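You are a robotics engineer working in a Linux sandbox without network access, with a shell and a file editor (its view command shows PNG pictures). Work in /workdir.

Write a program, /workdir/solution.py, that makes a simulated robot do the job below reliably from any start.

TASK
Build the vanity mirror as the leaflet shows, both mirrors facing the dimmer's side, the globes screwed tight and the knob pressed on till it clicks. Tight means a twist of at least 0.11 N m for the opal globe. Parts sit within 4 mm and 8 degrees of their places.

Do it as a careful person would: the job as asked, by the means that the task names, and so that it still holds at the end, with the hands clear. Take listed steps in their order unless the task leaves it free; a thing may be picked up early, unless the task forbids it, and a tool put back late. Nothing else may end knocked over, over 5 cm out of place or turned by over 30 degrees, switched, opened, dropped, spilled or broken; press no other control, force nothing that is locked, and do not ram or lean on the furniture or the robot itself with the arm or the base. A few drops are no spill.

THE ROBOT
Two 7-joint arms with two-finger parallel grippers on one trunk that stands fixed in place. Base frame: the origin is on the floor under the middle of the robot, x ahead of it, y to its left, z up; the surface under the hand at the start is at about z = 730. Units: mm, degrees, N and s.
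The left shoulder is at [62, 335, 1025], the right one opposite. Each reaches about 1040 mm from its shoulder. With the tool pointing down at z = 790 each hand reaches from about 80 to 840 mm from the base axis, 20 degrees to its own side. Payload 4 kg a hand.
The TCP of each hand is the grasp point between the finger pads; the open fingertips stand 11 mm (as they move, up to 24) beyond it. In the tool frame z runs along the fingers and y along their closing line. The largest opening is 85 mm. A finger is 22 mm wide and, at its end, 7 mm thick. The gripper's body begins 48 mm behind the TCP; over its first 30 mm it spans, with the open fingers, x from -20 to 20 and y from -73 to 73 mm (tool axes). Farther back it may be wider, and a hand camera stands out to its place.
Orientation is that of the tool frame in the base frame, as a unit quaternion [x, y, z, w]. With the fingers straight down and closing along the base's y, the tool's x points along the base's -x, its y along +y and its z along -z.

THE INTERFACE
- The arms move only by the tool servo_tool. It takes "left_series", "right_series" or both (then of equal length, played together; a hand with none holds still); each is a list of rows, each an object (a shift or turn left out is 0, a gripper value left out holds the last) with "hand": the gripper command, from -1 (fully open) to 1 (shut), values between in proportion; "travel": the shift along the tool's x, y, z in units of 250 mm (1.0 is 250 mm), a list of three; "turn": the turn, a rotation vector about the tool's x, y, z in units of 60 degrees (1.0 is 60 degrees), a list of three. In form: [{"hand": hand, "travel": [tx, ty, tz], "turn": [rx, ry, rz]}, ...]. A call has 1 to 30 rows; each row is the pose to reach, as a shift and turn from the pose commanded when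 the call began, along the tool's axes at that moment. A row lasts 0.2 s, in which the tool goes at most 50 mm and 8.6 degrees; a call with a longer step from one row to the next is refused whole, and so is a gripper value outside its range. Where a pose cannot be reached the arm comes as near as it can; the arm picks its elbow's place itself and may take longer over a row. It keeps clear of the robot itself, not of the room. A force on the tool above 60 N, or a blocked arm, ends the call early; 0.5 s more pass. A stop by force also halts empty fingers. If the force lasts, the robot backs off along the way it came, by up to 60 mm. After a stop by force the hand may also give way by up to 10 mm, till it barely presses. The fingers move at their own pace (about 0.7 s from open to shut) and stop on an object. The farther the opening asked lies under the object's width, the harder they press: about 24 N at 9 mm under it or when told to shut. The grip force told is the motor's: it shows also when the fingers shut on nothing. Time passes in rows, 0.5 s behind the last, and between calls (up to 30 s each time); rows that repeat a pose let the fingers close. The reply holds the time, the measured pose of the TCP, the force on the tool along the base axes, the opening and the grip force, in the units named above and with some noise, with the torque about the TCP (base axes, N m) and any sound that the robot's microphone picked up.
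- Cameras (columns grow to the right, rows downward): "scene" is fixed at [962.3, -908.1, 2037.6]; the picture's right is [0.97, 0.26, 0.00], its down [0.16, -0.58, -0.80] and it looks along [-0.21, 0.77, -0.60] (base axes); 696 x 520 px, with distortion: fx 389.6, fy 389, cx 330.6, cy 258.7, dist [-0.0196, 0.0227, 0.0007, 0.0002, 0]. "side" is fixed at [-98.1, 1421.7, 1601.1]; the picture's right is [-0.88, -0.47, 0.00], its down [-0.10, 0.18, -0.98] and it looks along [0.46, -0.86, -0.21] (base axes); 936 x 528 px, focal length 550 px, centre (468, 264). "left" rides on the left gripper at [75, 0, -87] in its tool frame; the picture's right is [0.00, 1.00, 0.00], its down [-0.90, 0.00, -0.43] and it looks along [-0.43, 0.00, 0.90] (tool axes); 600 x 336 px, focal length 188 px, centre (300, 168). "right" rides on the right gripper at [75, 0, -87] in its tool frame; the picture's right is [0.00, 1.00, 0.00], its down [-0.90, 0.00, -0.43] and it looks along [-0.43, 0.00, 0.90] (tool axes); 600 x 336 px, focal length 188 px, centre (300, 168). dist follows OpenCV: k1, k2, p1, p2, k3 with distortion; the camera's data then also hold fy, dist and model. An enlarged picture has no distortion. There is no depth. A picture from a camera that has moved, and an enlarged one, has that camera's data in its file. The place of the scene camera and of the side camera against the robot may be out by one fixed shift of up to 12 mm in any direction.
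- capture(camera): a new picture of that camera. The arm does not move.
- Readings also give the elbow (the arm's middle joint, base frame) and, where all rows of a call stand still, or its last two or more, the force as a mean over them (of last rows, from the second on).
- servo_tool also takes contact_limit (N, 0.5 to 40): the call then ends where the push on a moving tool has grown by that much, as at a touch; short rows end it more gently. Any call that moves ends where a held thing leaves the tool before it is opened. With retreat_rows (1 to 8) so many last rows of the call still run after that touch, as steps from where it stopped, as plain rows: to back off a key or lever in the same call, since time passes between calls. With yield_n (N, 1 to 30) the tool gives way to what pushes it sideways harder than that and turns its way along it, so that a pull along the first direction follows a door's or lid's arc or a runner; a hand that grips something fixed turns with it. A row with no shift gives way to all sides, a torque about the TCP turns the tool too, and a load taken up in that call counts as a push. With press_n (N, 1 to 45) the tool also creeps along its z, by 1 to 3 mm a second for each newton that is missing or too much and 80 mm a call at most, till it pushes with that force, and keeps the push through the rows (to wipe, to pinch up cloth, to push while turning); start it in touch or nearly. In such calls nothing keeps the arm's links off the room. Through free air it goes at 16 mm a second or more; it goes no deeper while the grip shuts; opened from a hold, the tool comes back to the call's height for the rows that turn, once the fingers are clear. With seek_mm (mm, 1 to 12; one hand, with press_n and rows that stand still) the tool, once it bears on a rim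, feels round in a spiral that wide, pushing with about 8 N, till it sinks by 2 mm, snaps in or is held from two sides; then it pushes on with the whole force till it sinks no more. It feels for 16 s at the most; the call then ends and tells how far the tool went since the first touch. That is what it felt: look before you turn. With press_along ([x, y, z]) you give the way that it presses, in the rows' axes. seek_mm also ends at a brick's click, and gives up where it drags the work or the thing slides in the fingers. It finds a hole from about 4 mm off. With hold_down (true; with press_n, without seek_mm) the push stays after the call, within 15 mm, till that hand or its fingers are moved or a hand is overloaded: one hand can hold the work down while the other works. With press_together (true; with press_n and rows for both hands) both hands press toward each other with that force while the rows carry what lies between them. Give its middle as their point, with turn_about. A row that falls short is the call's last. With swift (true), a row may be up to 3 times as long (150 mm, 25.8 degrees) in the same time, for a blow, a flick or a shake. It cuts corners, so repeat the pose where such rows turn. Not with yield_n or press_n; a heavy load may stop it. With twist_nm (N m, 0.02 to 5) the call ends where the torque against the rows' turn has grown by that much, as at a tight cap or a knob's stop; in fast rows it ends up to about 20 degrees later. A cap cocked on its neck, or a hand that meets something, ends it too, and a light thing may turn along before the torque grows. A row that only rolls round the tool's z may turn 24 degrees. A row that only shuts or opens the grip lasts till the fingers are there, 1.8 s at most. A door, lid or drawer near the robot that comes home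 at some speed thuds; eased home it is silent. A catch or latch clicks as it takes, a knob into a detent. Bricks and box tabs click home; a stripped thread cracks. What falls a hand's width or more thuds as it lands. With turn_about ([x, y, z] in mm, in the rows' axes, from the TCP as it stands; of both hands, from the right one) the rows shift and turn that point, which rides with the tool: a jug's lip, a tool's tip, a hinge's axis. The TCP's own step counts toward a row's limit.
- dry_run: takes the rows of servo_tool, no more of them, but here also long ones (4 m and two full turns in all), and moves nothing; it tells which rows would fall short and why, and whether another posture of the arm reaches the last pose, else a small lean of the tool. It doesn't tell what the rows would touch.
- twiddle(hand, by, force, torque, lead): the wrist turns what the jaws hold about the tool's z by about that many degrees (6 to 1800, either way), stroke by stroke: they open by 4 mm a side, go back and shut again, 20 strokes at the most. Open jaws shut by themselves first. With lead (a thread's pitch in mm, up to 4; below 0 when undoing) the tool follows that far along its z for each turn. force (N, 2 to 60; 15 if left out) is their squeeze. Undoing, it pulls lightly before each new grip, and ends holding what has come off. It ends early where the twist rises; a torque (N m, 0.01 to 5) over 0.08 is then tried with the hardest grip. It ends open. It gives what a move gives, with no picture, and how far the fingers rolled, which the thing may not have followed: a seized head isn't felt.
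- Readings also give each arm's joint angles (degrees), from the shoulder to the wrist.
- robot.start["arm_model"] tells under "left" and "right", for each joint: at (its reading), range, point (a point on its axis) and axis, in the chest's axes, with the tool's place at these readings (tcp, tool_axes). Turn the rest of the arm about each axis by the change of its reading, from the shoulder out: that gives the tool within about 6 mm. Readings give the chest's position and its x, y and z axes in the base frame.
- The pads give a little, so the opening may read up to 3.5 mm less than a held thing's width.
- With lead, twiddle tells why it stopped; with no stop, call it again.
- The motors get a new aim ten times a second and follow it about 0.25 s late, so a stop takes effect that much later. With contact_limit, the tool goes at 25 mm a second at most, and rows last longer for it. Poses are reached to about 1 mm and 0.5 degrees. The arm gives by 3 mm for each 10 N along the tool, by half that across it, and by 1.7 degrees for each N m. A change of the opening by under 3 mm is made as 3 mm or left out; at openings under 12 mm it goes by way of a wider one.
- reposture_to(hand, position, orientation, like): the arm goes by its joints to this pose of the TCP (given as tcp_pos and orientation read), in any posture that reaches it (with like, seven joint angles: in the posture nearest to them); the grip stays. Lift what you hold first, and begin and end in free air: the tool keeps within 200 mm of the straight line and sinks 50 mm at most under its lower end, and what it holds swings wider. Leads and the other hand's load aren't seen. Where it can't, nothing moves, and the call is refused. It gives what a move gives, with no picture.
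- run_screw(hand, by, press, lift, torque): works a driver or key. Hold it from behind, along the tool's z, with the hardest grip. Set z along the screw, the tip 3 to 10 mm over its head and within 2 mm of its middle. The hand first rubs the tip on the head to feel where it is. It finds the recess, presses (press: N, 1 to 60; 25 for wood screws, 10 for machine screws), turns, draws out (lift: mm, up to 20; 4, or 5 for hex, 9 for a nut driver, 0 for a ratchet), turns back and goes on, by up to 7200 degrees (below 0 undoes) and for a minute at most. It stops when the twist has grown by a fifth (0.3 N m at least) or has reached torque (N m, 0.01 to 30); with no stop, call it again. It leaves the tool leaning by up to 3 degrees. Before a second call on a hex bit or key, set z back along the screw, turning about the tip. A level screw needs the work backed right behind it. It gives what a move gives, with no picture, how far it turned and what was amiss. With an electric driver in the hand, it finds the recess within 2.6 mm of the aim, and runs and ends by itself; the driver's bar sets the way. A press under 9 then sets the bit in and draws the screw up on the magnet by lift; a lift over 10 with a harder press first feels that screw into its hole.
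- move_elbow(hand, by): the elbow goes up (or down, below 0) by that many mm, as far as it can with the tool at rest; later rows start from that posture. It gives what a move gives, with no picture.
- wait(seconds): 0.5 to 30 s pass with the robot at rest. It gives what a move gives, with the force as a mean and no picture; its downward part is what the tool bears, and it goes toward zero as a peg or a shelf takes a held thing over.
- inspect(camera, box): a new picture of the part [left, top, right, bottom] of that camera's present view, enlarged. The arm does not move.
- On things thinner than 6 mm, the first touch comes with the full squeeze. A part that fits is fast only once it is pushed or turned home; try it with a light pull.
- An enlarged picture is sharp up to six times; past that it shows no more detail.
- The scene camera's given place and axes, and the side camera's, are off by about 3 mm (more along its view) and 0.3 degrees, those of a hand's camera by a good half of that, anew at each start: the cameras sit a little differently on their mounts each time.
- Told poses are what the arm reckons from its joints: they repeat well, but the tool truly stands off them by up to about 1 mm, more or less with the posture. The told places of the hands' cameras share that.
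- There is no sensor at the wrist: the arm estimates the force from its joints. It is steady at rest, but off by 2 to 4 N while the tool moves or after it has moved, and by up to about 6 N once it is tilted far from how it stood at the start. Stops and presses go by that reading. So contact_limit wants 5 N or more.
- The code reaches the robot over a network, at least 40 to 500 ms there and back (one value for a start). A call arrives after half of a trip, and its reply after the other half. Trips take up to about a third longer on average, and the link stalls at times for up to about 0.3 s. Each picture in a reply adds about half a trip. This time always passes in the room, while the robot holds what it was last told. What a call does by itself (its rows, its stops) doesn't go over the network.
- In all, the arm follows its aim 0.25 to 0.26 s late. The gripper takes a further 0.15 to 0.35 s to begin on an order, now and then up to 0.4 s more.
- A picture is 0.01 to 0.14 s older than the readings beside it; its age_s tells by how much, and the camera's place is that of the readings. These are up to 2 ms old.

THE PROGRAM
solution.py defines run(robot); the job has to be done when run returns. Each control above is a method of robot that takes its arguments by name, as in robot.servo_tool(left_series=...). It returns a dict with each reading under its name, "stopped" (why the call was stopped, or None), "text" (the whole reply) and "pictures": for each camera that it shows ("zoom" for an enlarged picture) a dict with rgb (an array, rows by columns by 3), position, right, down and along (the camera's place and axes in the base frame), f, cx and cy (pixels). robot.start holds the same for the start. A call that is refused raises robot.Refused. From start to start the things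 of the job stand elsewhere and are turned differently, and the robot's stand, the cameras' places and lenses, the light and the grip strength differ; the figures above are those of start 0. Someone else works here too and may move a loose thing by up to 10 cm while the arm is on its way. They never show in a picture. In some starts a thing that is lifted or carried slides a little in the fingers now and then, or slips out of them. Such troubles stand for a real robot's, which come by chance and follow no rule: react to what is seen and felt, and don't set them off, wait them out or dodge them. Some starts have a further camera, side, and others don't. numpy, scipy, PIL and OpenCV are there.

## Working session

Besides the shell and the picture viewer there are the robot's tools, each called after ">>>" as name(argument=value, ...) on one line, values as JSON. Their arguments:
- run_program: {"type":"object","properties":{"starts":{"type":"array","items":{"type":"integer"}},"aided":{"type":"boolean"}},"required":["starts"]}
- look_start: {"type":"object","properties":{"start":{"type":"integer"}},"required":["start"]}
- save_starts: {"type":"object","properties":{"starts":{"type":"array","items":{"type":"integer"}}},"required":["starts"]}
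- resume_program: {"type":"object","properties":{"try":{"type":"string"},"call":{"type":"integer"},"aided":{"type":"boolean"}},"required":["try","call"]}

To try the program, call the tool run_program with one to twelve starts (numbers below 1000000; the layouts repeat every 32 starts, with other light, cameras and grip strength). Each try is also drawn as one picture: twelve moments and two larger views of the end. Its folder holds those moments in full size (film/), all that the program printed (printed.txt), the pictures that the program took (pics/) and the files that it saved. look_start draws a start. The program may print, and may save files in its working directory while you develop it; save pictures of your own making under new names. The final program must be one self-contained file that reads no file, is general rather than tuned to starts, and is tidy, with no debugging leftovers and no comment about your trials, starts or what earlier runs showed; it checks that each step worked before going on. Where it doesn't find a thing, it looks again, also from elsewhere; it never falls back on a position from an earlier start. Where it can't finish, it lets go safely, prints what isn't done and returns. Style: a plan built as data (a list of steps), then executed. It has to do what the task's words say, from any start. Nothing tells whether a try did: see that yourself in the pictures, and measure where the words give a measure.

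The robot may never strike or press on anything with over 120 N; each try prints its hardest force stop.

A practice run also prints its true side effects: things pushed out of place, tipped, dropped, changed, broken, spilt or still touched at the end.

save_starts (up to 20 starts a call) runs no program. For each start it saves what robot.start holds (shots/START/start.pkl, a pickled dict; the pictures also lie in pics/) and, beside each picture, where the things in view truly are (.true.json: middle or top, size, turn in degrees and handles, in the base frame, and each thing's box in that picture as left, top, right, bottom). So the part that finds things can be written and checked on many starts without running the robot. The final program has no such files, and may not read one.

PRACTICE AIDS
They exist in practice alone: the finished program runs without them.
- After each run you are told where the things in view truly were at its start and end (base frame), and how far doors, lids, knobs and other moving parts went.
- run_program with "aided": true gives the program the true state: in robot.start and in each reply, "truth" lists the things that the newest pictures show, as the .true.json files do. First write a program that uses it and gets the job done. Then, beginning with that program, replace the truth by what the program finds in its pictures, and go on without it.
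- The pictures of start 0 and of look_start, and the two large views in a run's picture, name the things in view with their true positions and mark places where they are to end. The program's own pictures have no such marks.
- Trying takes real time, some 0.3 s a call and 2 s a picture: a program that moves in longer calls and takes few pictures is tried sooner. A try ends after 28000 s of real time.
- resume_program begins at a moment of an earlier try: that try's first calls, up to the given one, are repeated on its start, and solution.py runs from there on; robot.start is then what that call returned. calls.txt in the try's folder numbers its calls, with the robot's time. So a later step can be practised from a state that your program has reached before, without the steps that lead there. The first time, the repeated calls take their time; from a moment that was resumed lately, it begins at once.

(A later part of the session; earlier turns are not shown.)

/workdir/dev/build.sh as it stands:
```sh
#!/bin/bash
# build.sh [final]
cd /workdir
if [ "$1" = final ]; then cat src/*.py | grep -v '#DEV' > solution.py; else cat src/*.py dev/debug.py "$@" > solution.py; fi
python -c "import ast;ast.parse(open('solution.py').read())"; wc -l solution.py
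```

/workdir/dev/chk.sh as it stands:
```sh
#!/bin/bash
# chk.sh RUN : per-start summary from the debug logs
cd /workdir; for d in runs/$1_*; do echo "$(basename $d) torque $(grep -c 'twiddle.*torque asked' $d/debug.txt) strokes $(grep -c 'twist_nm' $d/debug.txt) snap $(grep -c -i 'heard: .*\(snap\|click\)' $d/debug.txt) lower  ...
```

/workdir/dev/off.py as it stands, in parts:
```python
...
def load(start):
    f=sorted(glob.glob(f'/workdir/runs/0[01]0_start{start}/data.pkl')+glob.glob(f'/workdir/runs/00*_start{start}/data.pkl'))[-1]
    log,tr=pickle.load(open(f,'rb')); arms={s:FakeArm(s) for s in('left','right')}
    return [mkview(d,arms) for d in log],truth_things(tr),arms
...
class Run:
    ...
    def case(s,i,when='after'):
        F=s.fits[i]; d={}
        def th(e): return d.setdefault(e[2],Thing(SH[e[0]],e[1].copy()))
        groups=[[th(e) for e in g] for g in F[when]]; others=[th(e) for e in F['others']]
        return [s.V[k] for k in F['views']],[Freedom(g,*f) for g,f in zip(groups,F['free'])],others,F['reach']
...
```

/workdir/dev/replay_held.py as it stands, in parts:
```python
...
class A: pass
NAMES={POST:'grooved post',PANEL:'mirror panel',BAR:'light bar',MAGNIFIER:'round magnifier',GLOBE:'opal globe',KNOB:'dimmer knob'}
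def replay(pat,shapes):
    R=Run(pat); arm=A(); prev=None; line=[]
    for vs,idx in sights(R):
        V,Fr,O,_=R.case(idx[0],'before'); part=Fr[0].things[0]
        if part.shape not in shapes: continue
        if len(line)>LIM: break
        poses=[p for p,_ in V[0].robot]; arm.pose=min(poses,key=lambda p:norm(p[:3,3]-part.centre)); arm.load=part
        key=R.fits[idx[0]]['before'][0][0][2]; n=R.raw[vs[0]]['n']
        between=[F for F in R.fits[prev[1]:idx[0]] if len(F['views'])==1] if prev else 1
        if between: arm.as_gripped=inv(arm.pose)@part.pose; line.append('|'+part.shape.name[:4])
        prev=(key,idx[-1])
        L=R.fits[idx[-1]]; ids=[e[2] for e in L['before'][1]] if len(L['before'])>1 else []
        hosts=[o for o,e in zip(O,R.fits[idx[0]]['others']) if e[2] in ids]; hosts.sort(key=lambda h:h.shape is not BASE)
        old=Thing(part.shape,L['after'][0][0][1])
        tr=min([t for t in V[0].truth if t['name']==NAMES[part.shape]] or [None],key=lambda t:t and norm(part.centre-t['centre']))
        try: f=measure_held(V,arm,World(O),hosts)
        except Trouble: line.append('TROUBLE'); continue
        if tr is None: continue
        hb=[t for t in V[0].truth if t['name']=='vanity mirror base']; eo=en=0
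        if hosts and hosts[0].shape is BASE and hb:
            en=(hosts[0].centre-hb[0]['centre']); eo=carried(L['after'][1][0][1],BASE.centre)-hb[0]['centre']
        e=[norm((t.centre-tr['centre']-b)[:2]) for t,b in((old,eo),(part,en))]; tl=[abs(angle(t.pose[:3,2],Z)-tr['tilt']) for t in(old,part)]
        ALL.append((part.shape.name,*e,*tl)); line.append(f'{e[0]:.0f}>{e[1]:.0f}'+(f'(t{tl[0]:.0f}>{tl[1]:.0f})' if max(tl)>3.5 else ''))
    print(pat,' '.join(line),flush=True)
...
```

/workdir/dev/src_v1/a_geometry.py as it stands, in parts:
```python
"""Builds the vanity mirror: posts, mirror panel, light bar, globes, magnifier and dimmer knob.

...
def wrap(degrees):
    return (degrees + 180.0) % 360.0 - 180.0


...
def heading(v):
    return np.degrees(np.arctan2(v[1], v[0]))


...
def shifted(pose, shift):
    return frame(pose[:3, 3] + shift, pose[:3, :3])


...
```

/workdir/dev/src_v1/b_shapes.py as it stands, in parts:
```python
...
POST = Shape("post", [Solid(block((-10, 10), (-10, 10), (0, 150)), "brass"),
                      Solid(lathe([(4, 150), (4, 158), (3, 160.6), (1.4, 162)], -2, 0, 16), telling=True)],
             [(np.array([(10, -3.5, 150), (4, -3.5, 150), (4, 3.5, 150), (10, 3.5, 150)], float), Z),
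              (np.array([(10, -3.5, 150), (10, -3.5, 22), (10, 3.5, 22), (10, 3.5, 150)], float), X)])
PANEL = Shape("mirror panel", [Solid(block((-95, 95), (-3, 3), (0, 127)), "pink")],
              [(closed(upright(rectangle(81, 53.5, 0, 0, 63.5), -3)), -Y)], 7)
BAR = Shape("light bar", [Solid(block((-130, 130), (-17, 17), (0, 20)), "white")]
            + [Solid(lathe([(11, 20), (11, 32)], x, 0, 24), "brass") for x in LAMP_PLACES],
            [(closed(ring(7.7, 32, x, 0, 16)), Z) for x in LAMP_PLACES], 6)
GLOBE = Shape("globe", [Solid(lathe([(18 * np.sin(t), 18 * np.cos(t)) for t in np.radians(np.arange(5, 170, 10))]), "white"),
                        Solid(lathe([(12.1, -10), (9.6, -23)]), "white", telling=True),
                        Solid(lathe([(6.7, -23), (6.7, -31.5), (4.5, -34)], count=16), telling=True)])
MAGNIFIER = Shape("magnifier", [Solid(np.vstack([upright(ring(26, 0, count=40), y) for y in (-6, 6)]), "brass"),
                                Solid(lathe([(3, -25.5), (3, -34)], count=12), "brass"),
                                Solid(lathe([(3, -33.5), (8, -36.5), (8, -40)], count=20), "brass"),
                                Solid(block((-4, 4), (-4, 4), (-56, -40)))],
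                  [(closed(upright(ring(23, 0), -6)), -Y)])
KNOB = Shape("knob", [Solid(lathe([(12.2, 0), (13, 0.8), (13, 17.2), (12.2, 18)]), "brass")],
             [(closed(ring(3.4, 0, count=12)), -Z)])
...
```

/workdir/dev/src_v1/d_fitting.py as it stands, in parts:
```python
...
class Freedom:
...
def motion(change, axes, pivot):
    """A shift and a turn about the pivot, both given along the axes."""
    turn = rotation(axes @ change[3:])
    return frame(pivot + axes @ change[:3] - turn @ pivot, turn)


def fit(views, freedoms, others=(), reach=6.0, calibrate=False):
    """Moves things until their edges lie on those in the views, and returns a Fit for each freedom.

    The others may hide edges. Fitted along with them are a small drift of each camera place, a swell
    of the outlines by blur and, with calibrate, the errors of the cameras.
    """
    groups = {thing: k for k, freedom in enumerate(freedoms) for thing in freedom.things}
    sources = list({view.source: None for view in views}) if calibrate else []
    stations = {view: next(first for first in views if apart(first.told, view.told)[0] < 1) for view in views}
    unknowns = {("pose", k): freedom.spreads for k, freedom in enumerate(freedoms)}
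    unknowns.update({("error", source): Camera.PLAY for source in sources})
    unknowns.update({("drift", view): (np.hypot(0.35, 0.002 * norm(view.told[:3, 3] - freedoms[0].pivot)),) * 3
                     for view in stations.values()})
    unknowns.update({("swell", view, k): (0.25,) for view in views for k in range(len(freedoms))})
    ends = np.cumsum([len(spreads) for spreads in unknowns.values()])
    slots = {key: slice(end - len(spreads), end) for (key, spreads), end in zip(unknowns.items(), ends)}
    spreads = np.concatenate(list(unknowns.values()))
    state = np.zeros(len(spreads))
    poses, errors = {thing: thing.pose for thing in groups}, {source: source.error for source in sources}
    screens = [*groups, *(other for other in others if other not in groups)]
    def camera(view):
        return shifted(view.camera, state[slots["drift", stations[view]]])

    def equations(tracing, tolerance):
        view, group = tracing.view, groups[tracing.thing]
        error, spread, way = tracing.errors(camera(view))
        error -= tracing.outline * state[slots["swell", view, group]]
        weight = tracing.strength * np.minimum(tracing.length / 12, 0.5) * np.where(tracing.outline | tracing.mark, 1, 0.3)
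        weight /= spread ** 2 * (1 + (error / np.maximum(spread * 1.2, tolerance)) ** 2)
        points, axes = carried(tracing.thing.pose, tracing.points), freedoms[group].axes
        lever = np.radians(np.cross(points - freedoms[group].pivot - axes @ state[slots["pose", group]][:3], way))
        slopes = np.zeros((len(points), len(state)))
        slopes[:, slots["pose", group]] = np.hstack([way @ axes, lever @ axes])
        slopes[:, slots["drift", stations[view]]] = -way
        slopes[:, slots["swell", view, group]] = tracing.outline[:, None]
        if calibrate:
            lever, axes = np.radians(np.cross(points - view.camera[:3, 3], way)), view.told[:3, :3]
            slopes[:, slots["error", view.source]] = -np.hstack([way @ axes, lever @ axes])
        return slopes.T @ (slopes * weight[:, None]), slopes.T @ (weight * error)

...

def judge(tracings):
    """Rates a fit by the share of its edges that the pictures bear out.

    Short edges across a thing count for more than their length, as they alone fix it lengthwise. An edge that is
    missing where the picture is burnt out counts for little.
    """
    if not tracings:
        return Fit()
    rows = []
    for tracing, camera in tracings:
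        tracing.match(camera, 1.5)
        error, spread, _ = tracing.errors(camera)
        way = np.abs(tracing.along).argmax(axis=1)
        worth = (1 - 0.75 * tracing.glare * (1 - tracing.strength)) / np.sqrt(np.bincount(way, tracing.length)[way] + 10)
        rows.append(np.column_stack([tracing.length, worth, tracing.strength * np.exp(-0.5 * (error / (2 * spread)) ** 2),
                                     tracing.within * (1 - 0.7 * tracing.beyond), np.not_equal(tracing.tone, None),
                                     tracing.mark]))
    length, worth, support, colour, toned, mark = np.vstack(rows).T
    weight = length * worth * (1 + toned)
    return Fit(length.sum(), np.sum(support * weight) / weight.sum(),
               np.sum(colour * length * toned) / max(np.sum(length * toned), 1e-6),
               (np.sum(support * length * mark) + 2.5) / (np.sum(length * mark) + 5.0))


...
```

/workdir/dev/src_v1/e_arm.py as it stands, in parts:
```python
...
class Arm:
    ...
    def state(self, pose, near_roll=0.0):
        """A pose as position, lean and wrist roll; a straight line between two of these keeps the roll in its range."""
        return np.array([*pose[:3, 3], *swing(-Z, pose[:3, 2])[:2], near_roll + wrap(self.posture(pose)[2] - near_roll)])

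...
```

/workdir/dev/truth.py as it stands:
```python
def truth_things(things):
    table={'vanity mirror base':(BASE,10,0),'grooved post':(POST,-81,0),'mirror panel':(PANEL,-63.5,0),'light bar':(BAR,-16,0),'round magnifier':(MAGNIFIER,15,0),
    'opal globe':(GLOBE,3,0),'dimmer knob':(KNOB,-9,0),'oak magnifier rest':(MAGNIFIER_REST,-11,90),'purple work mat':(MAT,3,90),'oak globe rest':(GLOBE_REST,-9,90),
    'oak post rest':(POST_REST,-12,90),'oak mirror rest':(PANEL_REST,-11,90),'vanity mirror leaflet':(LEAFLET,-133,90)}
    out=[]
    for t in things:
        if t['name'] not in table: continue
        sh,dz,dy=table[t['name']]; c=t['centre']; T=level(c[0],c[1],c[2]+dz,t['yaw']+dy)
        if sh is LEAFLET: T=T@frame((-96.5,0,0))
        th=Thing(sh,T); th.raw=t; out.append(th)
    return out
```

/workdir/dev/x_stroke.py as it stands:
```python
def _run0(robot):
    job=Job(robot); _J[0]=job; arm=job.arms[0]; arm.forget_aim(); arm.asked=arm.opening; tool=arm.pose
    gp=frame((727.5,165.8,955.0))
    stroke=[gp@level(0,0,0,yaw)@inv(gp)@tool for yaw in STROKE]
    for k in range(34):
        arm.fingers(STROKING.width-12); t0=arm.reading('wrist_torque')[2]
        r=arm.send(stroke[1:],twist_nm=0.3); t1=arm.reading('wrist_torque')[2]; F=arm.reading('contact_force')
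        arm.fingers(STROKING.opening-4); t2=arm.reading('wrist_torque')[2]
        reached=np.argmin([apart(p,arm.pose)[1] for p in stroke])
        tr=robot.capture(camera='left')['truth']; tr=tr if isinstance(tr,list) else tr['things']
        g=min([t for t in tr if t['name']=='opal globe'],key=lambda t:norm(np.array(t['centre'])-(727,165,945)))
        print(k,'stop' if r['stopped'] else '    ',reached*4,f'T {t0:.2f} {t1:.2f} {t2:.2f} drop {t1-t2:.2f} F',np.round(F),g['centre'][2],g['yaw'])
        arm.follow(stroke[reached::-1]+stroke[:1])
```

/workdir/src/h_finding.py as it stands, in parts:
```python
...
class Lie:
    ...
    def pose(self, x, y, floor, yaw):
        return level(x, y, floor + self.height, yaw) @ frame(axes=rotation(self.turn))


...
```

View /workdir/pics/m1.png

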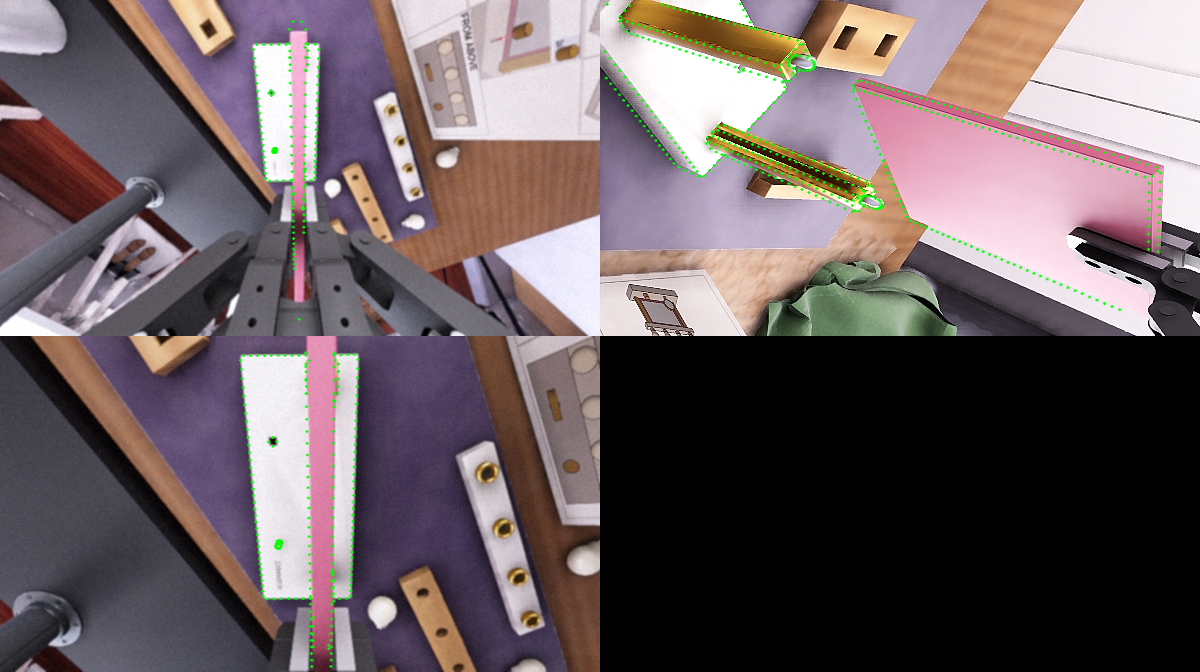

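```bash
cd /workdir; cat src/g_crew.py; for d in runs/03[0-9]_* runs/04[0-5]_*; do [ -f $d/debug.txt ] && echo -n "$(basename $d|sed 's/_start/:/')=$(awk '/ build_in /{s=$5} / lower \(call/{n[s]++} END{printf "%d,%d,%d,%d,%d,%d",n["post"],n["mirror"],n["light"],n["globe"],n["magnifier"],n["knob"]}' $d/debug.txt)$(grep -q ' T ' $d/debug.txt && echo A) "; done; echo; nproc; free -g | head -2
```

```text
# ---------------------------------------------------------------- getting about and looking

class Crew:
    """The two arms; one works while the other waits at its own side and watches."""

    def __init__(self, robot):
        self.link, self.world = Link(robot), World()
        self.arms = [Arm(self.link, side) for side in ("left", "right")]

    def other(self, arm):
        return self.arms[arm is self.arms[0]]

    def parking_pose(self, arm):
        spot = np.array([330.0, arm.outward * 600.0, 1100.0])
        azimuth = heading((self.world.base.centre if self.world.base else WORK_AREA.mean(axis=0))[:2] - spot[:2])
        poses = [frame(spot, tool_axes(np.cross(bearing(azimuth), Z) * 20, azimuth + turn)) for turn in (80, -80)]
        return min(poses, key=lambda pose: abs(arm.posture(pose)[2] - arm.posture(arm.aim)[2]) + 1000 * (arm.comfort(pose) < 2))

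    def park(self, arm):
        pose = self.parking_pose(arm)
        arm.unwind(pose)
        if np.any(np.array(apart(arm.aim, pose)) > (20, 8)):
            arm.travel(route(self.world, arm, pose))

    def go(self, arm, pose):
        self.park(self.other(arm))
        arm.unwind(self.parking_pose(arm))
        arm.travel(route(self.world, arm, pose))

    def picture(self, arm, points):
        return View(arm.camera.enlarged(arm.pose, points), arm.camera,
                    [(each.pose, each.boxes(each is arm)) for each in self.arms])

    def both_pictures(self, points):
        return [self.picture(arm, points) for arm in self.arms]

    def look(self, points, distance, elevations, azimuths=range(0, 360, 30), subject=None):
        """Takes a free hand to a place from which its camera sees the points, and takes a picture."""
        arms = [arm for arm in self.arms if arm.load is None]
        choices = itertools.chain(viewpoints(self.world, arms, points, distance, elevations, azimuths, subject),
                                  viewpoints(self.world, arms, points, 1.3 * distance, (60, 45, 35), azimuths, subject),
                                  viewpoints(self.world, arms, points, 1.3 * distance, (60, 45, 35), subject=subject))
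        for arm, pose in itertools.islice(choices, 5):
            try:
                self.go(arm, pose)
            except Trouble:
                continue
            arm.fingers(Arm.FULL_OPENING)
            return self.picture(arm, points)
        raise Trouble("no camera could be brought to the spot")
030:36=2,1,1,4,1,1A 030:65=2,1,1,5,1,1A 030:66=2,1,1,4,1,2A 030:68=4,1,1,4,1,1A 030:69=3,1,1,18,1,1A 030:70=2,9,1,4,1,1A 030:71=2,1,1,4,1,1A 030:78=2,1,1,4,15,1A 031:69=0,0,0,0,0,0 032:104=2,1,1,4,2,1A 032:105=2,3,1,4,2,1A 032:106=2,2,1,5,1,1A 032:108=2,1,1,4,1,1A 032:69=2,1,1,4,1,1A 032:70=2,1,1,4,1,1A 032:96=2,1,1,4,1,1A 032:99=2,1,1,4,0,0A 033:100=2,1,1,4,1,2A 033:101=2,1,1,4,2,2A 033:102=2,1,1,4,1,1A 033:103=2,1,1,4,1,1A 033:107=2,1,1,4,1,1A 033:97=2,1,1,5,1,1A 033:98=2,1,1,4,1,1A 033:99=2,1,1,4,1,1A 035:109=3,1,1,5,1,1A 035:110=2,1,1,4,1,1A 035:111=2,1,1,5,1,1A 035:18=2,1,1,4,2,2A 035:50=2,1,1,4,2,1A 035:82=2,1,1,4,2,2A 036:105=2,1,1,4,1,1A 036:112=2,1,1,4,1,6A 036:113=2,2,1,4,1,1A 036:115=2,1,1,4,1,1A 036:116=2,1,1,4,1,1A 036:117=2,1,1,4,1,1A 036:146=2,8,1,4,2,1A 036:18=3,1,1,4,1,1A 037:128=2,1,1,4,1,1A 037:129=2,1,1,5,1,1A 037:130=2,1,1,4,1,1A 037:131=2,1,1,4,1,1A 037:132=2,1,1,4,1,1A 037:133=2,1,1,17,1,1A 037:134=2,1,1,4,1,1A 037:135=2,1,1,4,1,1A 038:136=2,1,1,4,2,1A 038:137=2,1,1,4,1,1A 038:138=2,1,1,5,1,1A 038:139=2,1,1,4,1,1A 038:140=2,1,1,4,1,2A 038:141=2,1,1,5,1,2A 038:142=2,1,1,4,1,1A 038:143=2,1,1,5,1,1A 042:28=2,1,1,4,1,1A 042:60=0,0,0,0,0,0A 043:124=2,1,1,4,1,2A 043:47=2,1,1,5,1,1A 043:55=2,1,1,4,1,1A 043:57=2,1,1,7,1,1A 043:59=2,1,1,4,1,1A 043:60=2,1,1,4,2,1A 043:62=2,1,1,4,2,1A 043:92=2,1,1,4,1,2A 045:50020=2,10,1,4,1,2A 
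2
               total        used        free      shared  buff/cache   available
Mem:               3           0           3           0           0           3
```

```bash
cd /workdir; export PYTHONPATH=$PYTHONPATH:/workdir/dev; cat > dev/t_drift.py <<'E'
"""the joint fit of each sight, with variants of the drift model"""
from off import *
import off
src=open('/workdir/src/d_fitting.py').read()
body=src[src.index('def fit('):src.index('def judge(')]
def variant(t0,t1,r):
    s=body.replace('(np.hypot(0.35, 0.002 * norm(view.told[:3, 3] - freedoms[0].pivot)),) * 3',f'(np.hypot({t0}, {t1} * norm(view.told[:3, 3] - freedoms[0].pivot)),) * 3 + ({r},) * 3')
    s=s.replace('return shifted(view.camera, state[slots["drift", stations[view]]])','return motion(state[slots["drift", stations[view]]], np.eye(3), view.camera[:3, 3]) @ view.camera')
    s=s.replace('slopes[:, slots["drift", stations[view]]] = -way','slopes[:, slots["drift", stations[view]]] = -np.hstack([way, np.radians(np.cross(points - view.camera[:3, 3], way))])')
    d=dict(vars(off)); exec(s,d); return d['fit']
VAR=[fit,variant(.35,.001,.12),variant(.5,.002,.15),variant(.5,.001,.25)]
NAMES={POST:'grooved post',PANEL:'mirror panel',BAR:'light bar',MAGNIFIER:'round magnifier',GLOBE:'opal globe',KNOB:'dimmer knob'}
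out=[]
for pat in sys.argv[2:]:
    R=Run(pat); count={}
    for i,F in enumerate(R.fits):
        if not(len(F['free'])==2 and F['free'][0][0][1]==.5 and F['free'][0][0][4]==3 and F['before'][1][0][0]=='base'): continue
        key=F['before'][0][0][2]; count[key]=count.get(key,0)+1
        if count[key] not in (1,2,5): continue
        row=[]
        for f in VAR:
            V,Fr,O,reach=R.case(i,'before'); part=Fr[0].things[0]; base=Fr[1].things[0]
            tr=min([t for t in V[0].truth if t['name']==NAMES[part.shape]] or [None],key=lambda t:t and norm(part.centre-t['centre']))
            hb=[t for t in V[0].truth if t['name']=='vanity mirror base']
            if tr is None or not hb: break
            r=f(V,Fr,O,reach)
            e=(part.centre-tr['centre'])-(base.centre-hb[0]['centre'])
            row.append([*(e@base.pose[:3,:3]),r[0].quality,r[1].quality,wrap(heading(base.pose[:3,0])-hb[0]['yaw'])])
        if row: out.append((pat,i,part.shape.name,np.array(row)))
    pickle.dump(out,open(sys.argv[1],'wb'))
E
(python dev/t_drift.py /tmp/d1.pkl 045_start50020 030_start70 036_start146 032_start105 037_start12{8,9} 037_start13{0,1,2,3,4,5} 036_start112 036_start113 > /tmp/d1.log 2>&1 &) ; time python dev/t_drift.py /tmp/d2.pkl 043_start{124,47,55,57,59,60,62,92} 038_start1{36,37,38,39,40,41} ; cat /tmp/d1.log
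```

```text
real	5m45.637s
user	5m41.268s
sys	0m1.871s
```

```bash
cd /workdir; sleep 20; pgrep -f t_drift; cat > /tmp/a2.py <<'E'
import pickle,numpy as np,sys
o=sum((pickle.load(open(f,'rb')) for f in sys.argv[1:]),[])
for s in dict.fromkeys(e[2] for e in o):
    a=np.array([e[3] for e in o if e[2]==s]); print(s,len(a))
    for k in range(a.shape[1]):
        x=a[:,k]; d=np.hypot(x[:,0],x[:,1])
        print('  ',k,'mean',np.round(x[:,:3].mean(0),2),'rms',np.round(np.sqrt((x[:,:3]**2).mean(0)),2),'p90 %.1f max %.1f'%(np.percentile(d,90),d.max()),'q',np.round(x[:,3:5].mean(0),3))
for e in o:
    if np.hypot(*e[3][:,:2].T).max()>2: print(e[:3],[tuple(float(y) for y in np.round(x[:2],1)) for x in e[3]])
E
python /tmp/a2.py /tmp/d1.pkl /tmp/d2.pkl
```

```text
post 112
   0 mean [-0.05 -0.06 -0.14] rms [0.46 0.51 0.52] p90 1.0 max 1.3 q [0.651 0.869]
   1 mean [-0.02 -0.05 -0.19] rms [0.44 0.53 0.55] p90 1.0 max 1.8 q [0.65 0.87]
   2 mean [-0.02 -0.05 -0.18] rms [0.44 0.53 0.54] p90 1.0 max 1.8 q [0.651 0.871]
   3 mean [-0.01 -0.04 -0.2 ] rms [0.44 0.55 0.55] p90 1.1 max 1.6 q [0.65  0.871]
mirror panel 61
   0 mean [-0.24 -0.05 -0.16] rms [1.06 0.6  2.45] p90 1.7 max 3.6 q [0.822 0.742]
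   1 mean [ 0.08  0.11 -0.19] rms [0.74 0.56 2.34] p90 1.3 max 3.0 q [0.831 0.742]
   2 mean [ 0.09  0.16 -0.19] rms [0.76 0.6  2.34] p90 1.4 max 2.9 q [0.832 0.741]
   3 mean [ 0.1   0.24 -0.23] rms [0.84 0.75 2.34] p90 1.8 max 3.0 q [0.832 0.741]
light bar 56
   0 mean [-0.05  0.52 -0.33] rms [0.52 0.94 0.68] p90 1.3 max 5.0 q [0.678 0.81 ]
   1 mean [ 0.05  0.39 -0.36] rms [0.58 0.79 0.71] p90 1.3 max 4.0 q [0.68  0.813]
   2 mean [ 0.04  0.41 -0.35] rms [0.58 0.79 0.73] p90 1.3 max 4.0 q [0.678 0.813]
   3 mean [ 0.09  0.28 -0.36] rms [0.61 0.69 0.74] p90 1.5 max 3.0 q [0.679 0.814]
globe 226
   0 mean [-0.    0.04 -0.56] rms [0.83 0.86 0.69] p90 1.7 max 6.4 q [0.608 0.714]
   1 mean [-0.04  0.1  -0.57] rms [0.79 0.84 0.68] p90 1.6 max 6.4 q [0.609 0.717]
   2 mean [-0.06  0.1  -0.57] rms [0.79 0.85 0.69] p90 1.6 max 6.4 q [0.609 0.717]
   3 mean [-0.08  0.13 -0.57] rms [0.79 0.86 0.68] p90 1.6 max 6.5 q [0.609 0.717]
magnifier 58
   0 mean [ 0.15 -0.55  0.13] rms [0.43 0.77 0.38] p90 1.4 max 1.8 q [0.719 0.741]
   1 mean [ 0.16 -0.6   0.12] rms [0.44 0.81 0.37] p90 1.5 max 1.8 q [0.72  0.743]
   2 mean [ 0.17 -0.61  0.12] rms [0.45 0.82 0.37] p90 1.5 max 1.9 q [0.719 0.744]
   3 mean [ 0.16 -0.65  0.11] rms [0.46 0.85 0.37] p90 1.6 max 1.9 q [0.719 0.744]
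knob 62
   0 mean [ 0.11  0.33 -0.5 ] rms [0.54 0.63 0.66] p90 1.2 max 1.7 q [0.806 0.731]
   1 mean [ 0.1   0.34 -0.52] rms [0.55 0.65 0.68] p90 1.3 max 1.8 q [0.806 0.733]
   2 mean [ 0.1   0.33 -0.53] rms [0.55 0.65 0.68] p90 1.2 max 1.7 q [0.806 0.734]
   3 mean [ 0.11  0.32 -0.54] rms [0.56 0.67 0.7 ] p90 1.3 max 1.8 q [0.806 0.733]
('045_start50020', 602, 'mirror panel') [(-3.1, -1.2), (-0.4, -0.5), (-0.4, -0.5), (-0.4, -0.4)]
('045_start50020', 628, 'mirror panel') [(-3.1, -1.2), (-0.4, -0.5), (-0.4, -0.4), (-0.4, -0.4)]
('045_start50020', 706, 'mirror panel') [(-3.3, -1.4), (-0.6, -0.7), (-0.6, -0.6), (-0.5, -0.6)]
('030_start70', 705, 'light bar') [(-0.4, 5.0), (0.0, 4.0), (0.1, 4.0), (0.4, 3.0)]
('036_start146', 713, 'mirror panel') [(3.0, 0.3), (2.9, 0.6), (2.8, 0.7), (2.8, 0.9)]
('037_start129', 629, 'mirror panel') [(-1.7, 0.3), (-2.2, 1.0), (-2.2, 1.1), (-2.4, 1.4)]
('037_start130', 1156, 'globe') [(1.5, -1.3), (1.3, -1.1), (1.2, -1.0), (1.2, -1.0)]
('037_start130', 1186, 'globe') [(1.5, -1.4), (1.4, -1.2), (1.4, -1.2), (1.3, -1.1)]
('037_start132', 647, 'mirror panel') [(-2.1, -0.6), (-1.0, -0.5), (-1.1, -0.6), (-1.4, -0.7)]
('037_start133', 1380, 'globe') [(0.9, 1.9), (0.4, 1.9), (0.4, 2.0), (0.2, 1.8)]
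('037_start133', 1410, 'globe') [(2.0, 5.4), (1.8, 5.4), (1.8, 5.3), (1.7, 5.4)]
('037_start133', 1529, 'globe') [(2.5, 5.9), (2.2, 6.0), (2.2, 6.1), (2.1, 6.1)]
('043_start57', 902, 'globe') [(1.8, 0.9), (1.8, 0.9), (1.8, 0.9), (1.8, 0.9)]
('043_start57', 1304, 'globe') [(2.3, -0.9), (1.8, -0.9), (1.6, -1.0), (1.3, -1.1)]
('043_start57', 1423, 'globe') [(2.1, -0.2), (1.9, -0.4), (1.8, -0.4), (1.5, -0.5)]
('043_start60', 1028, 'globe') [(-2.2, -1.5), (-1.9, -0.6), (-1.8, -0.5), (-1.8, -0.1)]
('043_start60', 1203, 'globe') [(-1.5, -1.5), (-1.5, -0.6), (-1.6, -0.6), (-1.6, -0.3)]
('038_start136', 851, 'globe') [(0.7, 2.1), (0.8, 2.4), (0.9, 2.5), (1.0, 2.6)]
('038_start136', 881, 'globe') [(0.6, 1.9), (0.7, 2.3), (0.7, 2.4), (0.8, 2.5)]
('038_start138', 596, 'mirror panel') [(-0.3, -0.6), (1.3, -1.1), (1.3, -1.1), (1.7, -1.3)]
('038_start140', 742, 'light bar') [(-0.0, 0.4), (2.0, 0.4), (2.0, 0.4), (2.0, 0.3)]
```

```bash
cd /workdir; python - <<'E'
p='src/d_fitting.py'; s=open(p).read()
def sub(a,b):
    global s
    assert s.count(a)==1,a
    s=s.replace(a,b)
sub('''(np.hypot(0.35, 0.002 * norm(view.told[:3, 3] - freedoms[0].pivot)),) * 3
''','''(np.hypot(0.35, 0.001 * norm(view.told[:3, 3] - freedoms[0].pivot)),) * 3 + (0.12,) * 3
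''')
sub('return shifted(view.camera, state[slots["drift", stations[view]]])','return motion(state[slots["drift", stations[view]]], np.eye(3), view.camera[:3, 3]) @ view.camera')
sub('''        slopes[:, slots["drift", stations[view]]] = -way
''','''        lever, axes = np.radians(np.cross(points - view.camera[:3, 3], way)), view.told[:3, :3]
        slopes[:, slots["drift", stations[view]]] = -np.hstack([way, lever])
''')
sub('''        if calibrate:
            lever, axes = np.radians(np.cross(points - view.camera[:3, 3], way)), view.told[:3, :3]
''','''        if calibrate:
''')
sub("a small drift of each camera place, a swell","a small shift and turn of each camera place, a swell")
open(p,'w').write(s)
E
sed -n '/^def fit/,/^def judge/p' src/d_fitting.py | sed -n '1,45p'; awk '{ if (length($0)>m) m=length($0) } END {print m}' src/*.py; dev/build.sh
```

```text
def fit(views, freedoms, others=(), reach=6.0, calibrate=False):
    """Moves things until their edges lie on those in the views, and returns a Fit for each freedom.

    The others may hide edges. Fitted along with them are a small shift and turn of each camera place, a swell
    of the outlines by blur and, with calibrate, the errors of the cameras.
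    """
    groups = {thing: k for k, freedom in enumerate(freedoms) for thing in freedom.things}
    sources = list({view.source: None for view in views}) if calibrate else []
    stations = {view: next(first for first in views if apart(first.told, view.told)[0] < 1) for view in views}
    unknowns = {("pose", k): freedom.spreads for k, freedom in enumerate(freedoms)}
    unknowns.update({("error", source): Camera.PLAY for source in sources})
    unknowns.update({("drift", view): (np.hypot(0.35, 0.001 * norm(view.told[:3, 3] - freedoms[0].pivot)),) * 3 + (0.12,) * 3
                     for view in stations.values()})
    unknowns.update({("swell", view, k): (0.25,) for view in views for k in range(len(freedoms))})
    ends = np.cumsum([len(spreads) for spreads in unknowns.values()])
    slots = {key: slice(end - len(spreads), end) for (key, spreads), end in zip(unknowns.items(), ends)}
    spreads = np.concatenate(list(unknowns.values()))
    state = np.zeros(len(spreads))
    poses, errors = {thing: thing.pose for thing in groups}, {source: source.error for source in sources}
    screens = [*groups, *(other for other in others if other not in groups)]

    def camera(view):
        return motion(state[slots["drift", stations[view]]], np.eye(3), view.camera[:3, 3]) @ view.camera

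    def equations(tracing, tolerance):
        view, group = tracing.view, groups[tracing.thing]
        error, spread, way = tracing.errors(camera(view))
        error -= tracing.outline * state[slots["swell", view, group]]
        weight = tracing.strength * np.minimum(tracing.length / 12, 0.5) * np.where(tracing.outline | tracing.mark, 1, 0.3)
        weight /= spread ** 2 * (1 + (error / np.maximum(spread * 1.2, tolerance)) ** 2)
        points, axes = carried(tracing.thing.pose, tracing.points), freedoms[group].axes
        lever = np.radians(np.cross(points - freedoms[group].pivot - axes @ state[slots["pose", group]][:3], way))
        slopes = np.zeros((len(points), len(state)))
        slopes[:, slots["pose", group]] = np.hstack([way @ axes, lever @ axes])
        lever, axes = np.radians(np.cross(points - view.camera[:3, 3], way)), view.told[:3, :3]
        slopes[:, slots["drift", stations[view]]] = -np.hstack([way, lever])
        slopes[:, slots["swell", view, group]] = tracing.outline[:, None]
        if calibrate:
            slopes[:, slots["error", view.source]] = -np.hstack([way @ axes, lever @ axes])
        return slopes.T @ (slopes * weight[:, None]), slopes.T @ (weight * error)

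    for span in [reach * 0.6 ** k for k in range(8) if reach * 0.6 ** k > 1.5] + [1.5, 1.2]:
        tracings = [Tracing(view, thing, screens) for view in views for thing in groups if view.shows(thing)]
        tracings = [tracing for tracing in tracings if len(tracing.points) > 3]
        for anew in (True, False, True, False):
137
2222 solution.py
```

>>> run_program(starts=[50020,146,70,133,57,112], aided=true)

```text
start 50020: the program ran to its end; ended at 1332 s after 572 calls; force stops 0; side effects: none; picture: runs/046_start50020/film.png
truly, at the start (base frame, mm): vanity mirror base middle [343.0, -33.0, 756.0], turned -120.0 degrees; grooved post middle [313.0, 234.0, 822.0], turned -92.0 degrees; grooved post middle [310.0, 164.0, 822.0], turned 178.0 degrees; mirror panel middle [468.0, 243.0, 804.0], turned -92.0 degrees; light bar middle [518.0, -218.0, 752.0], turned 87.0 degrees; round magnifier middle [290.0, -466.0, 777.0], turned -166.0 degrees; opal globe middle [276.0, -279.0, 750.0], turned 161.0 degrees; opal globe middle [344.0, -223.0, 750.0], turned -113.0 degrees; opal globe middle [483.0, -420.0, 750.0], turned -177.0 degrees; opal globe middle [608.0, -283.0, 744.0], turned -45.0 degrees; dimmer knob middle [224.0, -199.0, 745.0], turned 60.0 degrees; purple work mat middle [388.0, -34.0, 733.0], turned -92.0 degrees; oak globe rest middle [403.0, -325.0, 745.0], turned -92.0 degrees; oak post rest middle [311.0, 199.0, 748.0], turned -92.0 degrees; oak mirror rest middle [468.0, 243.0, 747.0], turned -92.0 degrees; oak magnifier rest middle [292.0, -351.0, 747.0], turned -92.0 degrees
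truly, at the end (base frame, mm): vanity mirror base middle [343.0, -32.0, 756.0], turned -120.0 degrees; grooved post middle [312.0, -129.0, 825.0], turned 60.0 degrees; grooved post middle [413.0, 43.0, 825.0], turned -120.0 degrees; mirror panel middle [362.0, -43.0, 829.0], turned -120.0 degrees; light bar middle [363.0, -43.0, 910.0], turned -120.0 degrees; round magnifier middle [346.0, 30.0, 791.0], turned -120.0 degrees; opal globe middle [345.0, -73.0, 941.0], turned -58.0 degrees; opal globe middle [310.0, -134.0, 941.0], turned 85.0 degrees; opal globe middle [380.0, -12.0, 941.0], turned -49.0 degrees; opal globe middle [415.0, 48.0, 941.0], turned -85.0 degrees; dimmer knob middle [290.0, -65.0, 775.0], turned -126.0 degrees; oak magnifier rest middle [292.0, -351.0, 747.0], turned -92.0 degrees
The vanity mirror is built.
real 892 cpu 188 views 232 rss 435

start 146: the program ran to its end; ended at 1398 s after 613 calls; force stops 0; side effects: none; picture: runs/046_start146/film.png
truly, at the start (base frame, mm): vanity mirror base middle [456.0, 45.0, 756.0], turned -99.0 degrees; grooved post middle [368.0, 290.0, 822.0], turned -90.0 degrees; grooved post middle [368.0, 220.0, 822.0], turned 180.0 degrees; mirror panel middle [523.0, 305.0, 804.0], turned -90.0 degrees; light bar middle [572.0, -265.0, 752.0], turned -90.0 degrees; round magnifier middle [318.0, -249.0, 777.0], turned -91.0 degrees; opal globe middle [363.0, -398.0, 750.0], turned -59.0 degrees; opal globe middle [582.0, -85.0, 750.0], turned 94.0 degrees; opal globe middle [388.0, -161.0, 750.0], turned -18.0 degrees; opal globe middle [541.0, -386.0, 750.0], turned -13.0 degrees; dimmer knob middle [271.0, -144.0, 742.0], turned 93.0 degrees; oak globe rest middle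 [477.0, -265.0, 745.0], turned -90.0 degrees; vanity mirror leaflet middle [742.0, 41.0, 863.0], turned -92.0 degrees; purple work mat middle [453.0, 25.0, 733.0], turned -90.0 degrees; oak magnifier rest middle [367.0, -295.0, 747.0], turned -90.0 degrees; oak mirror rest middle [523.0, 305.0, 747.0], turned -90.0 degrees
truly, at the end (base frame, mm): vanity mirror base middle [456.0, 45.0, 756.0], turned -99.0 degrees; grooved post middle [462.0, -57.0, 825.0], turned 81.0 degrees; grooved post middle [494.0, 141.0, 825.0], turned -99.0 degrees; mirror panel middle [478.0, 42.0, 829.0], turned -99.0 degrees; light bar middle [478.0, 42.0, 910.0], turned 81.0 degrees; round magnifier middle [435.0, 105.0, 791.0], turned -99.0 degrees; opal globe middle [472.0, 7.0, 941.0], turned -63.0 degrees; opal globe middle [483.0, 77.0, 941.0], turned -80.0 degrees; opal globe middle [494.0, 146.0, 941.0], turned -140.0 degrees; opal globe middle [461.0, -62.0, 941.0], turned 164.0 degrees; dimmer knob middle [418.0, -4.0, 775.0], turned -171.0 degrees
The vanity mirror is built.
real 863 cpu 177 views 248 rss 435

start 70: the program ran to its end; ended at 1273 s after 556 calls; force stops 0; side effects: none; picture: runs/046_start70/film.png
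truly, at the start (base frame, mm): vanity mirror base middle [625.0, 193.0, 756.0], turned 24.0 degrees; grooved post middle [498.0, 402.0, 822.0], turned -89.0 degrees; grooved post middle [499.0, 332.0, 822.0], turned -179.0 degrees; mirror panel middle [653.0, 419.0, 804.0], turned -89.0 degrees; light bar middle [718.0, -106.0, 752.0], turned 94.0 degrees; round magnifier middle [544.0, -156.0, 777.0], turned -53.0 degrees; opal globe middle [662.0, -50.0, 750.0], turned 31.0 degrees; opal globe middle [616.0, -116.0, 769.0], turned -89.0 degrees; opal globe middle [618.0, -311.0, 750.0], turned -140.0 degrees; opal globe middle [488.0, -273.0, 750.0], turned 13.0 degrees; dimmer knob middle [461.0, 14.0, 745.0], turned -172.0 degrees; oak post rest middle [498.0, 367.0, 748.0], turned -89.0 degrees; oak magnifier rest middle [507.0, -183.0, 747.0], turned -89.0 degrees; purple work mat middle [587.0, 138.0, 733.0], turned -89.0 degrees; oak mirror rest middle [653.0, 419.0, 747.0], turned -89.0 degrees; oak globe rest middle [616.0, -151.0, 745.0], turned -89.0 degrees
truly, at the end (base frame, mm): vanity mirror base middle [625.0, 193.0, 756.0], turned 24.0 degrees; grooved post middle [525.0, 172.0, 825.0], turned 24.0 degrees; grooved post middle [708.0, 253.0, 825.0], turned -156.0 degrees; mirror panel middle [616.0, 212.0, 829.0], turned 24.0 degrees; light bar middle [616.0, 213.0, 910.0], turned 24.0 degrees; round magnifier middle [587.0, 143.0, 791.0], turned 24.0 degrees; opal globe middle [712.0, 255.0, 941.0], turned -121.0 degrees; opal globe middle [520.0, 170.0, 941.0], turned 115.0 degrees; opal globe middle [648.0, 227.0, 941.0], turned -140.0 degrees; opal globe middle [584.0, 198.0, 941.0], turned 171.0 degrees; dimmer knob middle [688.0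, 188.0, 775.0], turned 61.0 degrees
The vanity mirror is built.
real 836 cpu 164 views 230 rss 435

start 133: the program ran to its end; ended at 1459 s after 626 calls; force stops 0; side effects: none; picture: runs/046_start133/film.png
truly, at the start (base frame, mm): vanity mirror base middle [621.0, 181.0, 756.0], turned -21.0 degrees; grooved post middle [510.0, 395.0, 822.0], turned -90.0 degrees; grooved post middle [510.0, 325.0, 822.0], turned 180.0 degrees; mirror panel middle [665.0, 410.0, 804.0], turned -90.0 degrees; light bar middle [757.0, -210.0, 752.0], turned -57.0 degrees; round magnifier middle [414.0, 0.0, 771.0], turned -22.0 degrees; opal globe middle [724.0, 20.0, 750.0], turned -110.0 degrees; opal globe middle [481.0, 39.0, 750.0], turned 80.0 degrees; opal globe middle [440.0, -47.0, 750.0], turned 102.0 degrees; opal globe middle [527.0, -122.0, 750.0], turned -87.0 degrees; dimmer knob middle [719.0, -47.0, 745.0], turned 36.0 degrees; oak post rest middle [510.0, 360.0, 748.0], turned -90.0 degrees; oak magnifier rest middle [510.0, -190.0, 747.0], turned -90.0 degrees; purple work mat middle [595.0, 130.0, 733.0], turned -90.0 degrees; oak globe rest middle [620.0, -160.0, 745.0], turned -90.0 degrees; oak mirror rest middle [665.0, 410.0, 747.0], turned -90.0 degrees
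truly, at the end (base frame, mm): vanity mirror base middle [621.0, 181.0, 756.0], turned -21.0 degrees; grooved post middle [535.0, 237.0, 825.0], turned -21.0 degrees; grooved post middle [722.0, 166.0, 825.0], turned 159.0 degrees; mirror panel middle [629.0, 202.0, 829.0], turned -20.0 degrees; light bar middle [628.0, 202.0, 910.0], turned -21.0 degrees; round magnifier middle [559.0, 173.0, 791.0], turned -21.0 degrees; opal globe middle [726.0, 165.0, 941.0], turned -98.0 degrees; opal globe middle [661.0, 189.0, 941.0], turned -72.0 degrees; opal globe middle [595.0, 214.0, 941.0], turned -161.0 degrees; opal globe middle [530.0, 239.0, 941.0], turned -177.0 degrees; dimmer knob middle [662.0, 134.0, 775.0], turned 180.0 degrees
The vanity mirror is built.
real 867 cpu 154 views 230 rss 435

start 57: the program ran to its end; ended at 1327 s after 630 calls; force stops 0; side effects: none; picture: runs/046_start57/film.png
truly, at the start (base frame, mm): vanity mirror base middle [511.0, 3.0, 756.0], turned 137.0 degrees; grooved post middle [448.0, 278.0, 822.0], turned -89.0 degrees; grooved post middle [449.0, 208.0, 822.0], turned -179.0 degrees; mirror panel middle [603.0, 295.0, 804.0], turned -89.0 degrees; light bar middle [660.0, -274.0, 752.0], turned -89.0 degrees; round magnifier middle [471.0, -216.0, 777.0], turned 75.0 degrees; opal globe middle [339.0, -235.0, 744.0], turned 157.0 degrees; opal globe middle [600.0, -308.0, 750.0], turned 112.0 degrees; opal globe middle [491.0, -395.0, 750.0], turned 24.0 degrees; opal globe middle [717.0, -347.0, 748.0], turned 46.0 degrees; dimmer knob middle [394.0, -359.0, 745.0], turned 74.0 degrees; oak magnifier rest middle [455.0, -307.0, 747.0], turned -89.0 degrees; oak globe rest middle [565.0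, -276.0, 745.0], turned -89.0 degrees; purple work mat middle [536.0, 14.0, 733.0], turned -89.0 degrees; oak post rest middle [449.0, 243.0, 748.0], turned -89.0 degrees; vanity mirror leaflet middle [842.0, -20.0, 863.0], turned -88.0 degrees
truly, at the end (base frame, mm): vanity mirror base middle [511.0, 3.0, 756.0], turned 137.0 degrees; grooved post middle [570.0, -81.0, 825.0], turned 137.0 degrees; grooved post middle [423.0, 55.0, 825.0], turned -43.0 degrees; mirror panel middle [497.0, -13.0, 829.0], turned 137.0 degrees; light bar middle [497.0, -13.0, 910.0], turned -43.0 degrees; round magnifier middle [572.0, -13.0, 791.0], turned 138.0 degrees; opal globe middle [574.0, -85.0, 941.0], turned -156.0 degrees; opal globe middle [420.0, 58.0, 941.0], turned -138.0 degrees; opal globe middle [471.0, 10.0, 941.0], turned 176.0 degrees; opal globe middle [523.0, -37.0, 941.0], turned 128.0 degrees; dimmer knob middle [492.0, 62.0, 775.0], turned -147.0 degrees
set the knob on its shaft: the knob is no longer where it was
The vanity mirror is built.
real 876 cpu 195 views 260 rss 435

start 112: the program ran to its end; ended at 1433 s after 526 calls; force stops 0; side effects: none; picture: runs/046_start112/film.png
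truly, at the start (base frame, mm): vanity mirror base middle [549.0, 232.0, 756.0], turned -165.0 degrees; grooved post middle [452.0, 444.0, 822.0], turned -89.0 degrees; grooved post middle [453.0, 374.0, 822.0], turned -179.0 degrees; mirror panel middle [606.0, 463.0, 804.0], turned -89.0 degrees; light bar middle [721.0, -207.0, 752.0], turned -45.0 degrees; round magnifier middle [365.0, -11.0, 771.0], turned 112.0 degrees; opal globe middle [672.0, 81.0, 750.0], turned 147.0 degrees; opal globe middle [412.0, 87.0, 750.0], turned 147.0 degrees; opal globe middle [402.0, -100.0, 750.0], turned -54.0 degrees; opal globe middle [641.0, -22.0, 750.0], turned -109.0 degrees; dimmer knob middle [523.0, -279.0, 742.0], turned 59.0 degrees; oak magnifier rest middle [466.0, -141.0, 747.0], turned -89.0 degrees; oak globe rest middle [575.0, -108.0, 745.0], turned -89.0 degrees; purple work mat middle [543.0, 181.0, 733.0], turned -89.0 degrees; oak post rest middle [453.0, 409.0, 748.0], turned -89.0 degrees; oak mirror rest middle [606.0, 463.0, 747.0], turned -89.0 degrees
truly, at the end (base frame, mm): vanity mirror base middle [549.0, 232.0, 756.0], turned -166.0 degrees; grooved post middle [652.0, 236.0, 825.0], turned -166.0 degrees; grooved post middle [458.0, 186.0, 825.0], turned 15.0 degrees; mirror panel middle [555.0, 211.0, 829.0], turned -165.0 degrees; light bar middle [555.0, 211.0, 910.0], turned 14.0 degrees; round magnifier middle [595.0, 275.0, 791.0], turned -166.0 degrees; opal globe middle [454.0, 185.0, 941.0], turned 99.0 degrees; opal globe middle [657.0, 238.0, 941.0], turned -170.0 degrees; opal globe middle [521.0, 203.0, 941.0], turned -154.0 degrees; opal globe middle [589.0, 220.0, 941.0], turned 105.0 degrees; dimmer knob middle [488.0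, 248.0, 775.0], turned 58.0 degrees; oak post rest middle [452.0, 409.0, 748.0], turned -89.0 degrees
The vanity mirror is built.
real 885 cpu 178 views 230 rss 434
```

```bash
cd /workdir; dev/chk.sh 046; for d in runs/046_*; do echo -n "$(basename $d|sed 's/_start/:/')=$(awk '/ build_in /{s=$5} / lower \(call/{n[s]++} END{printf "%d,%d,%d,%d,%d,%d",n["post"],n["mirror"],n["light"],n["globe"],n["magnifier"],n["knob"]}' $d/debug.txt) "; done; echo; grep -B14 -A14 '!! pick_up' runs/046_start57/debug.txt | cut -c1-180
```

```text
046_start112 torque 4 strokes 0 snap 1 lower 10 search 0 SHORT 1 FLIP 0 leaf  q0.94 sounds snap;
046_start133 torque 3 strokes 3 snap 1 lower 10 search 0 SHORT 1 FLIP 0 leaf  q0.90 sounds snap;
046_start146 torque 4 strokes 0 snap 1 lower 11 search 0 SHORT 1 FLIP 0 leaf  q0.94 sounds snap;
046_start50020 torque 4 strokes 0 snap 1 lower 10 search 0 SHORT 1 FLIP 0 leaf  q0.93 sounds snap;
046_start57 torque 4 strokes 0 snap 1 lower 12 search 1 SHORT 1 FLIP 0 leaf  q0.93 sounds snap;
046_start70 torque 4 strokes 0 snap 1 lower 10 search 0 SHORT 1 FLIP 0 leaf  q0.92 sounds snap;
046:112=2,1,1,4,1,1 046:133=2,1,1,4,1,1 046:146=2,1,1,4,2,1 046:50020=2,1,1,4,1,1 046:57=2,1,1,5,1,2 046:70=2,1,1,4,1,1 
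1168     best#1819+2 v216+3 magnifier s1177 e0.81 m0.78 q0.65 572.0,-11.6,806.5 y137.5 t0.2 mv 0.8/0.4 T 0.1,1.5,0.5 y138 t0
1168     fit#1821 v216+3 magnifier s1178 e0.81 m0.80 q0.65 572.1,-11.9,806.3 y137.7 t0.3 mv 0.4/0.3 T 0.1,1.1,0.3 y138 t0
1168     fit#1821 v216+3 base s6094 e0.80 m0.84 q0.75 511.6,3.7,765.9 y137.0 t0.1 mv 0.9/0.2 T 0.6,0.7,0.4 y137 t0
1168 build_in (call 536) knob  
1168 locate_base (call 536)
1168     fit#1822 v219+2 base s7569 e0.81 m0.82 q0.72 512.8,3.6,766.3 y137.2 t0.1 mv 1.2/0.2 T 1.8,0.6,0.8 y137 t0
1168 examine (call 538) knob
1168 close_views (call 538) knob
1182     best#1823+6 v221+2 knob s336 e0.83 m0.50 q0.78 392.5,-358.3,735.9 y-14.4 t4.1 mv 2.3/16.1 T -1.2,1.3,-0.2 y74 t0
1182     best#1829+2 v221+2 knob s336 e0.82 m0.50 q0.78 392.4,-358.3,735.9 y-13.5 t4.7 mv 0.1/1.2 T -1.2,1.3,-0.2 y74 t0
1182     best#1831+4 v221+2 knob s334 e0.84 m0.50 q0.75 393.0,-357.4,736.0 y-170.6 t0.0 mv 0.9/1.9 T -1.0,1.6,0.0 y74 t0
1182   plan knob [ 393. -357.  745.] cost 10.6 cpu 12.1 right direct lean 17 tilt 17
1182 pick_up (call 545) knob 
1202     fit#1835 v223+1 knob s163 e0.02 m0.50 q0.01 393.3,-357.0,736.0 y-170.6 t0.0 mv 0.5/0.0 T -65.7,53.0,0.0 y76 t0
1202 !! pick_up: Trouble the knob is no longer where it was
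1202 !! build_in: Trouble the knob is no longer where it was
1202 recover (call 549)
1202 build_in (call 549) knob  
1202 locate_base (call 549)
1202     fit#1836 v224+2 base s4820 e0.83 m0.81 q0.72 512.2,4.9,766.2 y137.2 t0.1 mv 1.5/0.1 T 1.2,1.9,0.7 y137 t0
1202 examine (call 551) knob
1202 close_views (call 551) knob
1208     best#1837+6 v226+2 knob s339 e0.11 m0.50 q0.07 383.4,-357.5,733.1 y-164.8 t15.7 mv 10.0/16.7 T -73.2,53.0,-3.2 y76 t0
1208     best#1843+2 v226+2 knob s334 e0.12 m0.50 q0.07 382.5,-358.8,729.5 y-162.8 t15.5 mv 4.0/3.2 T -74.3,52.0,-6.9 y76 t0
1208     best#1845+4 v226+2 knob s333 e0.08 m0.50 q0.05 387.9,-357.0,736.0 y0.1 t0.0 mv 5.1/0.1 T -71.1,53.0,0.0 y76 t0
1208 search (call 556) knob
1215     best#1849+1 v228+2 knob s345 e0.79 m0.50 q0.78 459.7,-409.5,736.1 y0.6 t1.7 mv 1.4/1.8 T 0.5,0.7,0.1 y76 t0
1215     best#1850+1 v228+2 knob s304 e0.61 m0.50 q0.58 460.5,-418.5,748.2 y96.8 t88.3 mv 1.0/2.5 T 0.4,0.4,3.5 y76 t0
1215     best#1851+1 v228+2 knob s341 e0.77 m0.50 q0.72 457.0,-404.6,762.2 y0.0 t2.8 mv 4.1/2.8 T -2.2,5.8,26.2 y76 t0
```

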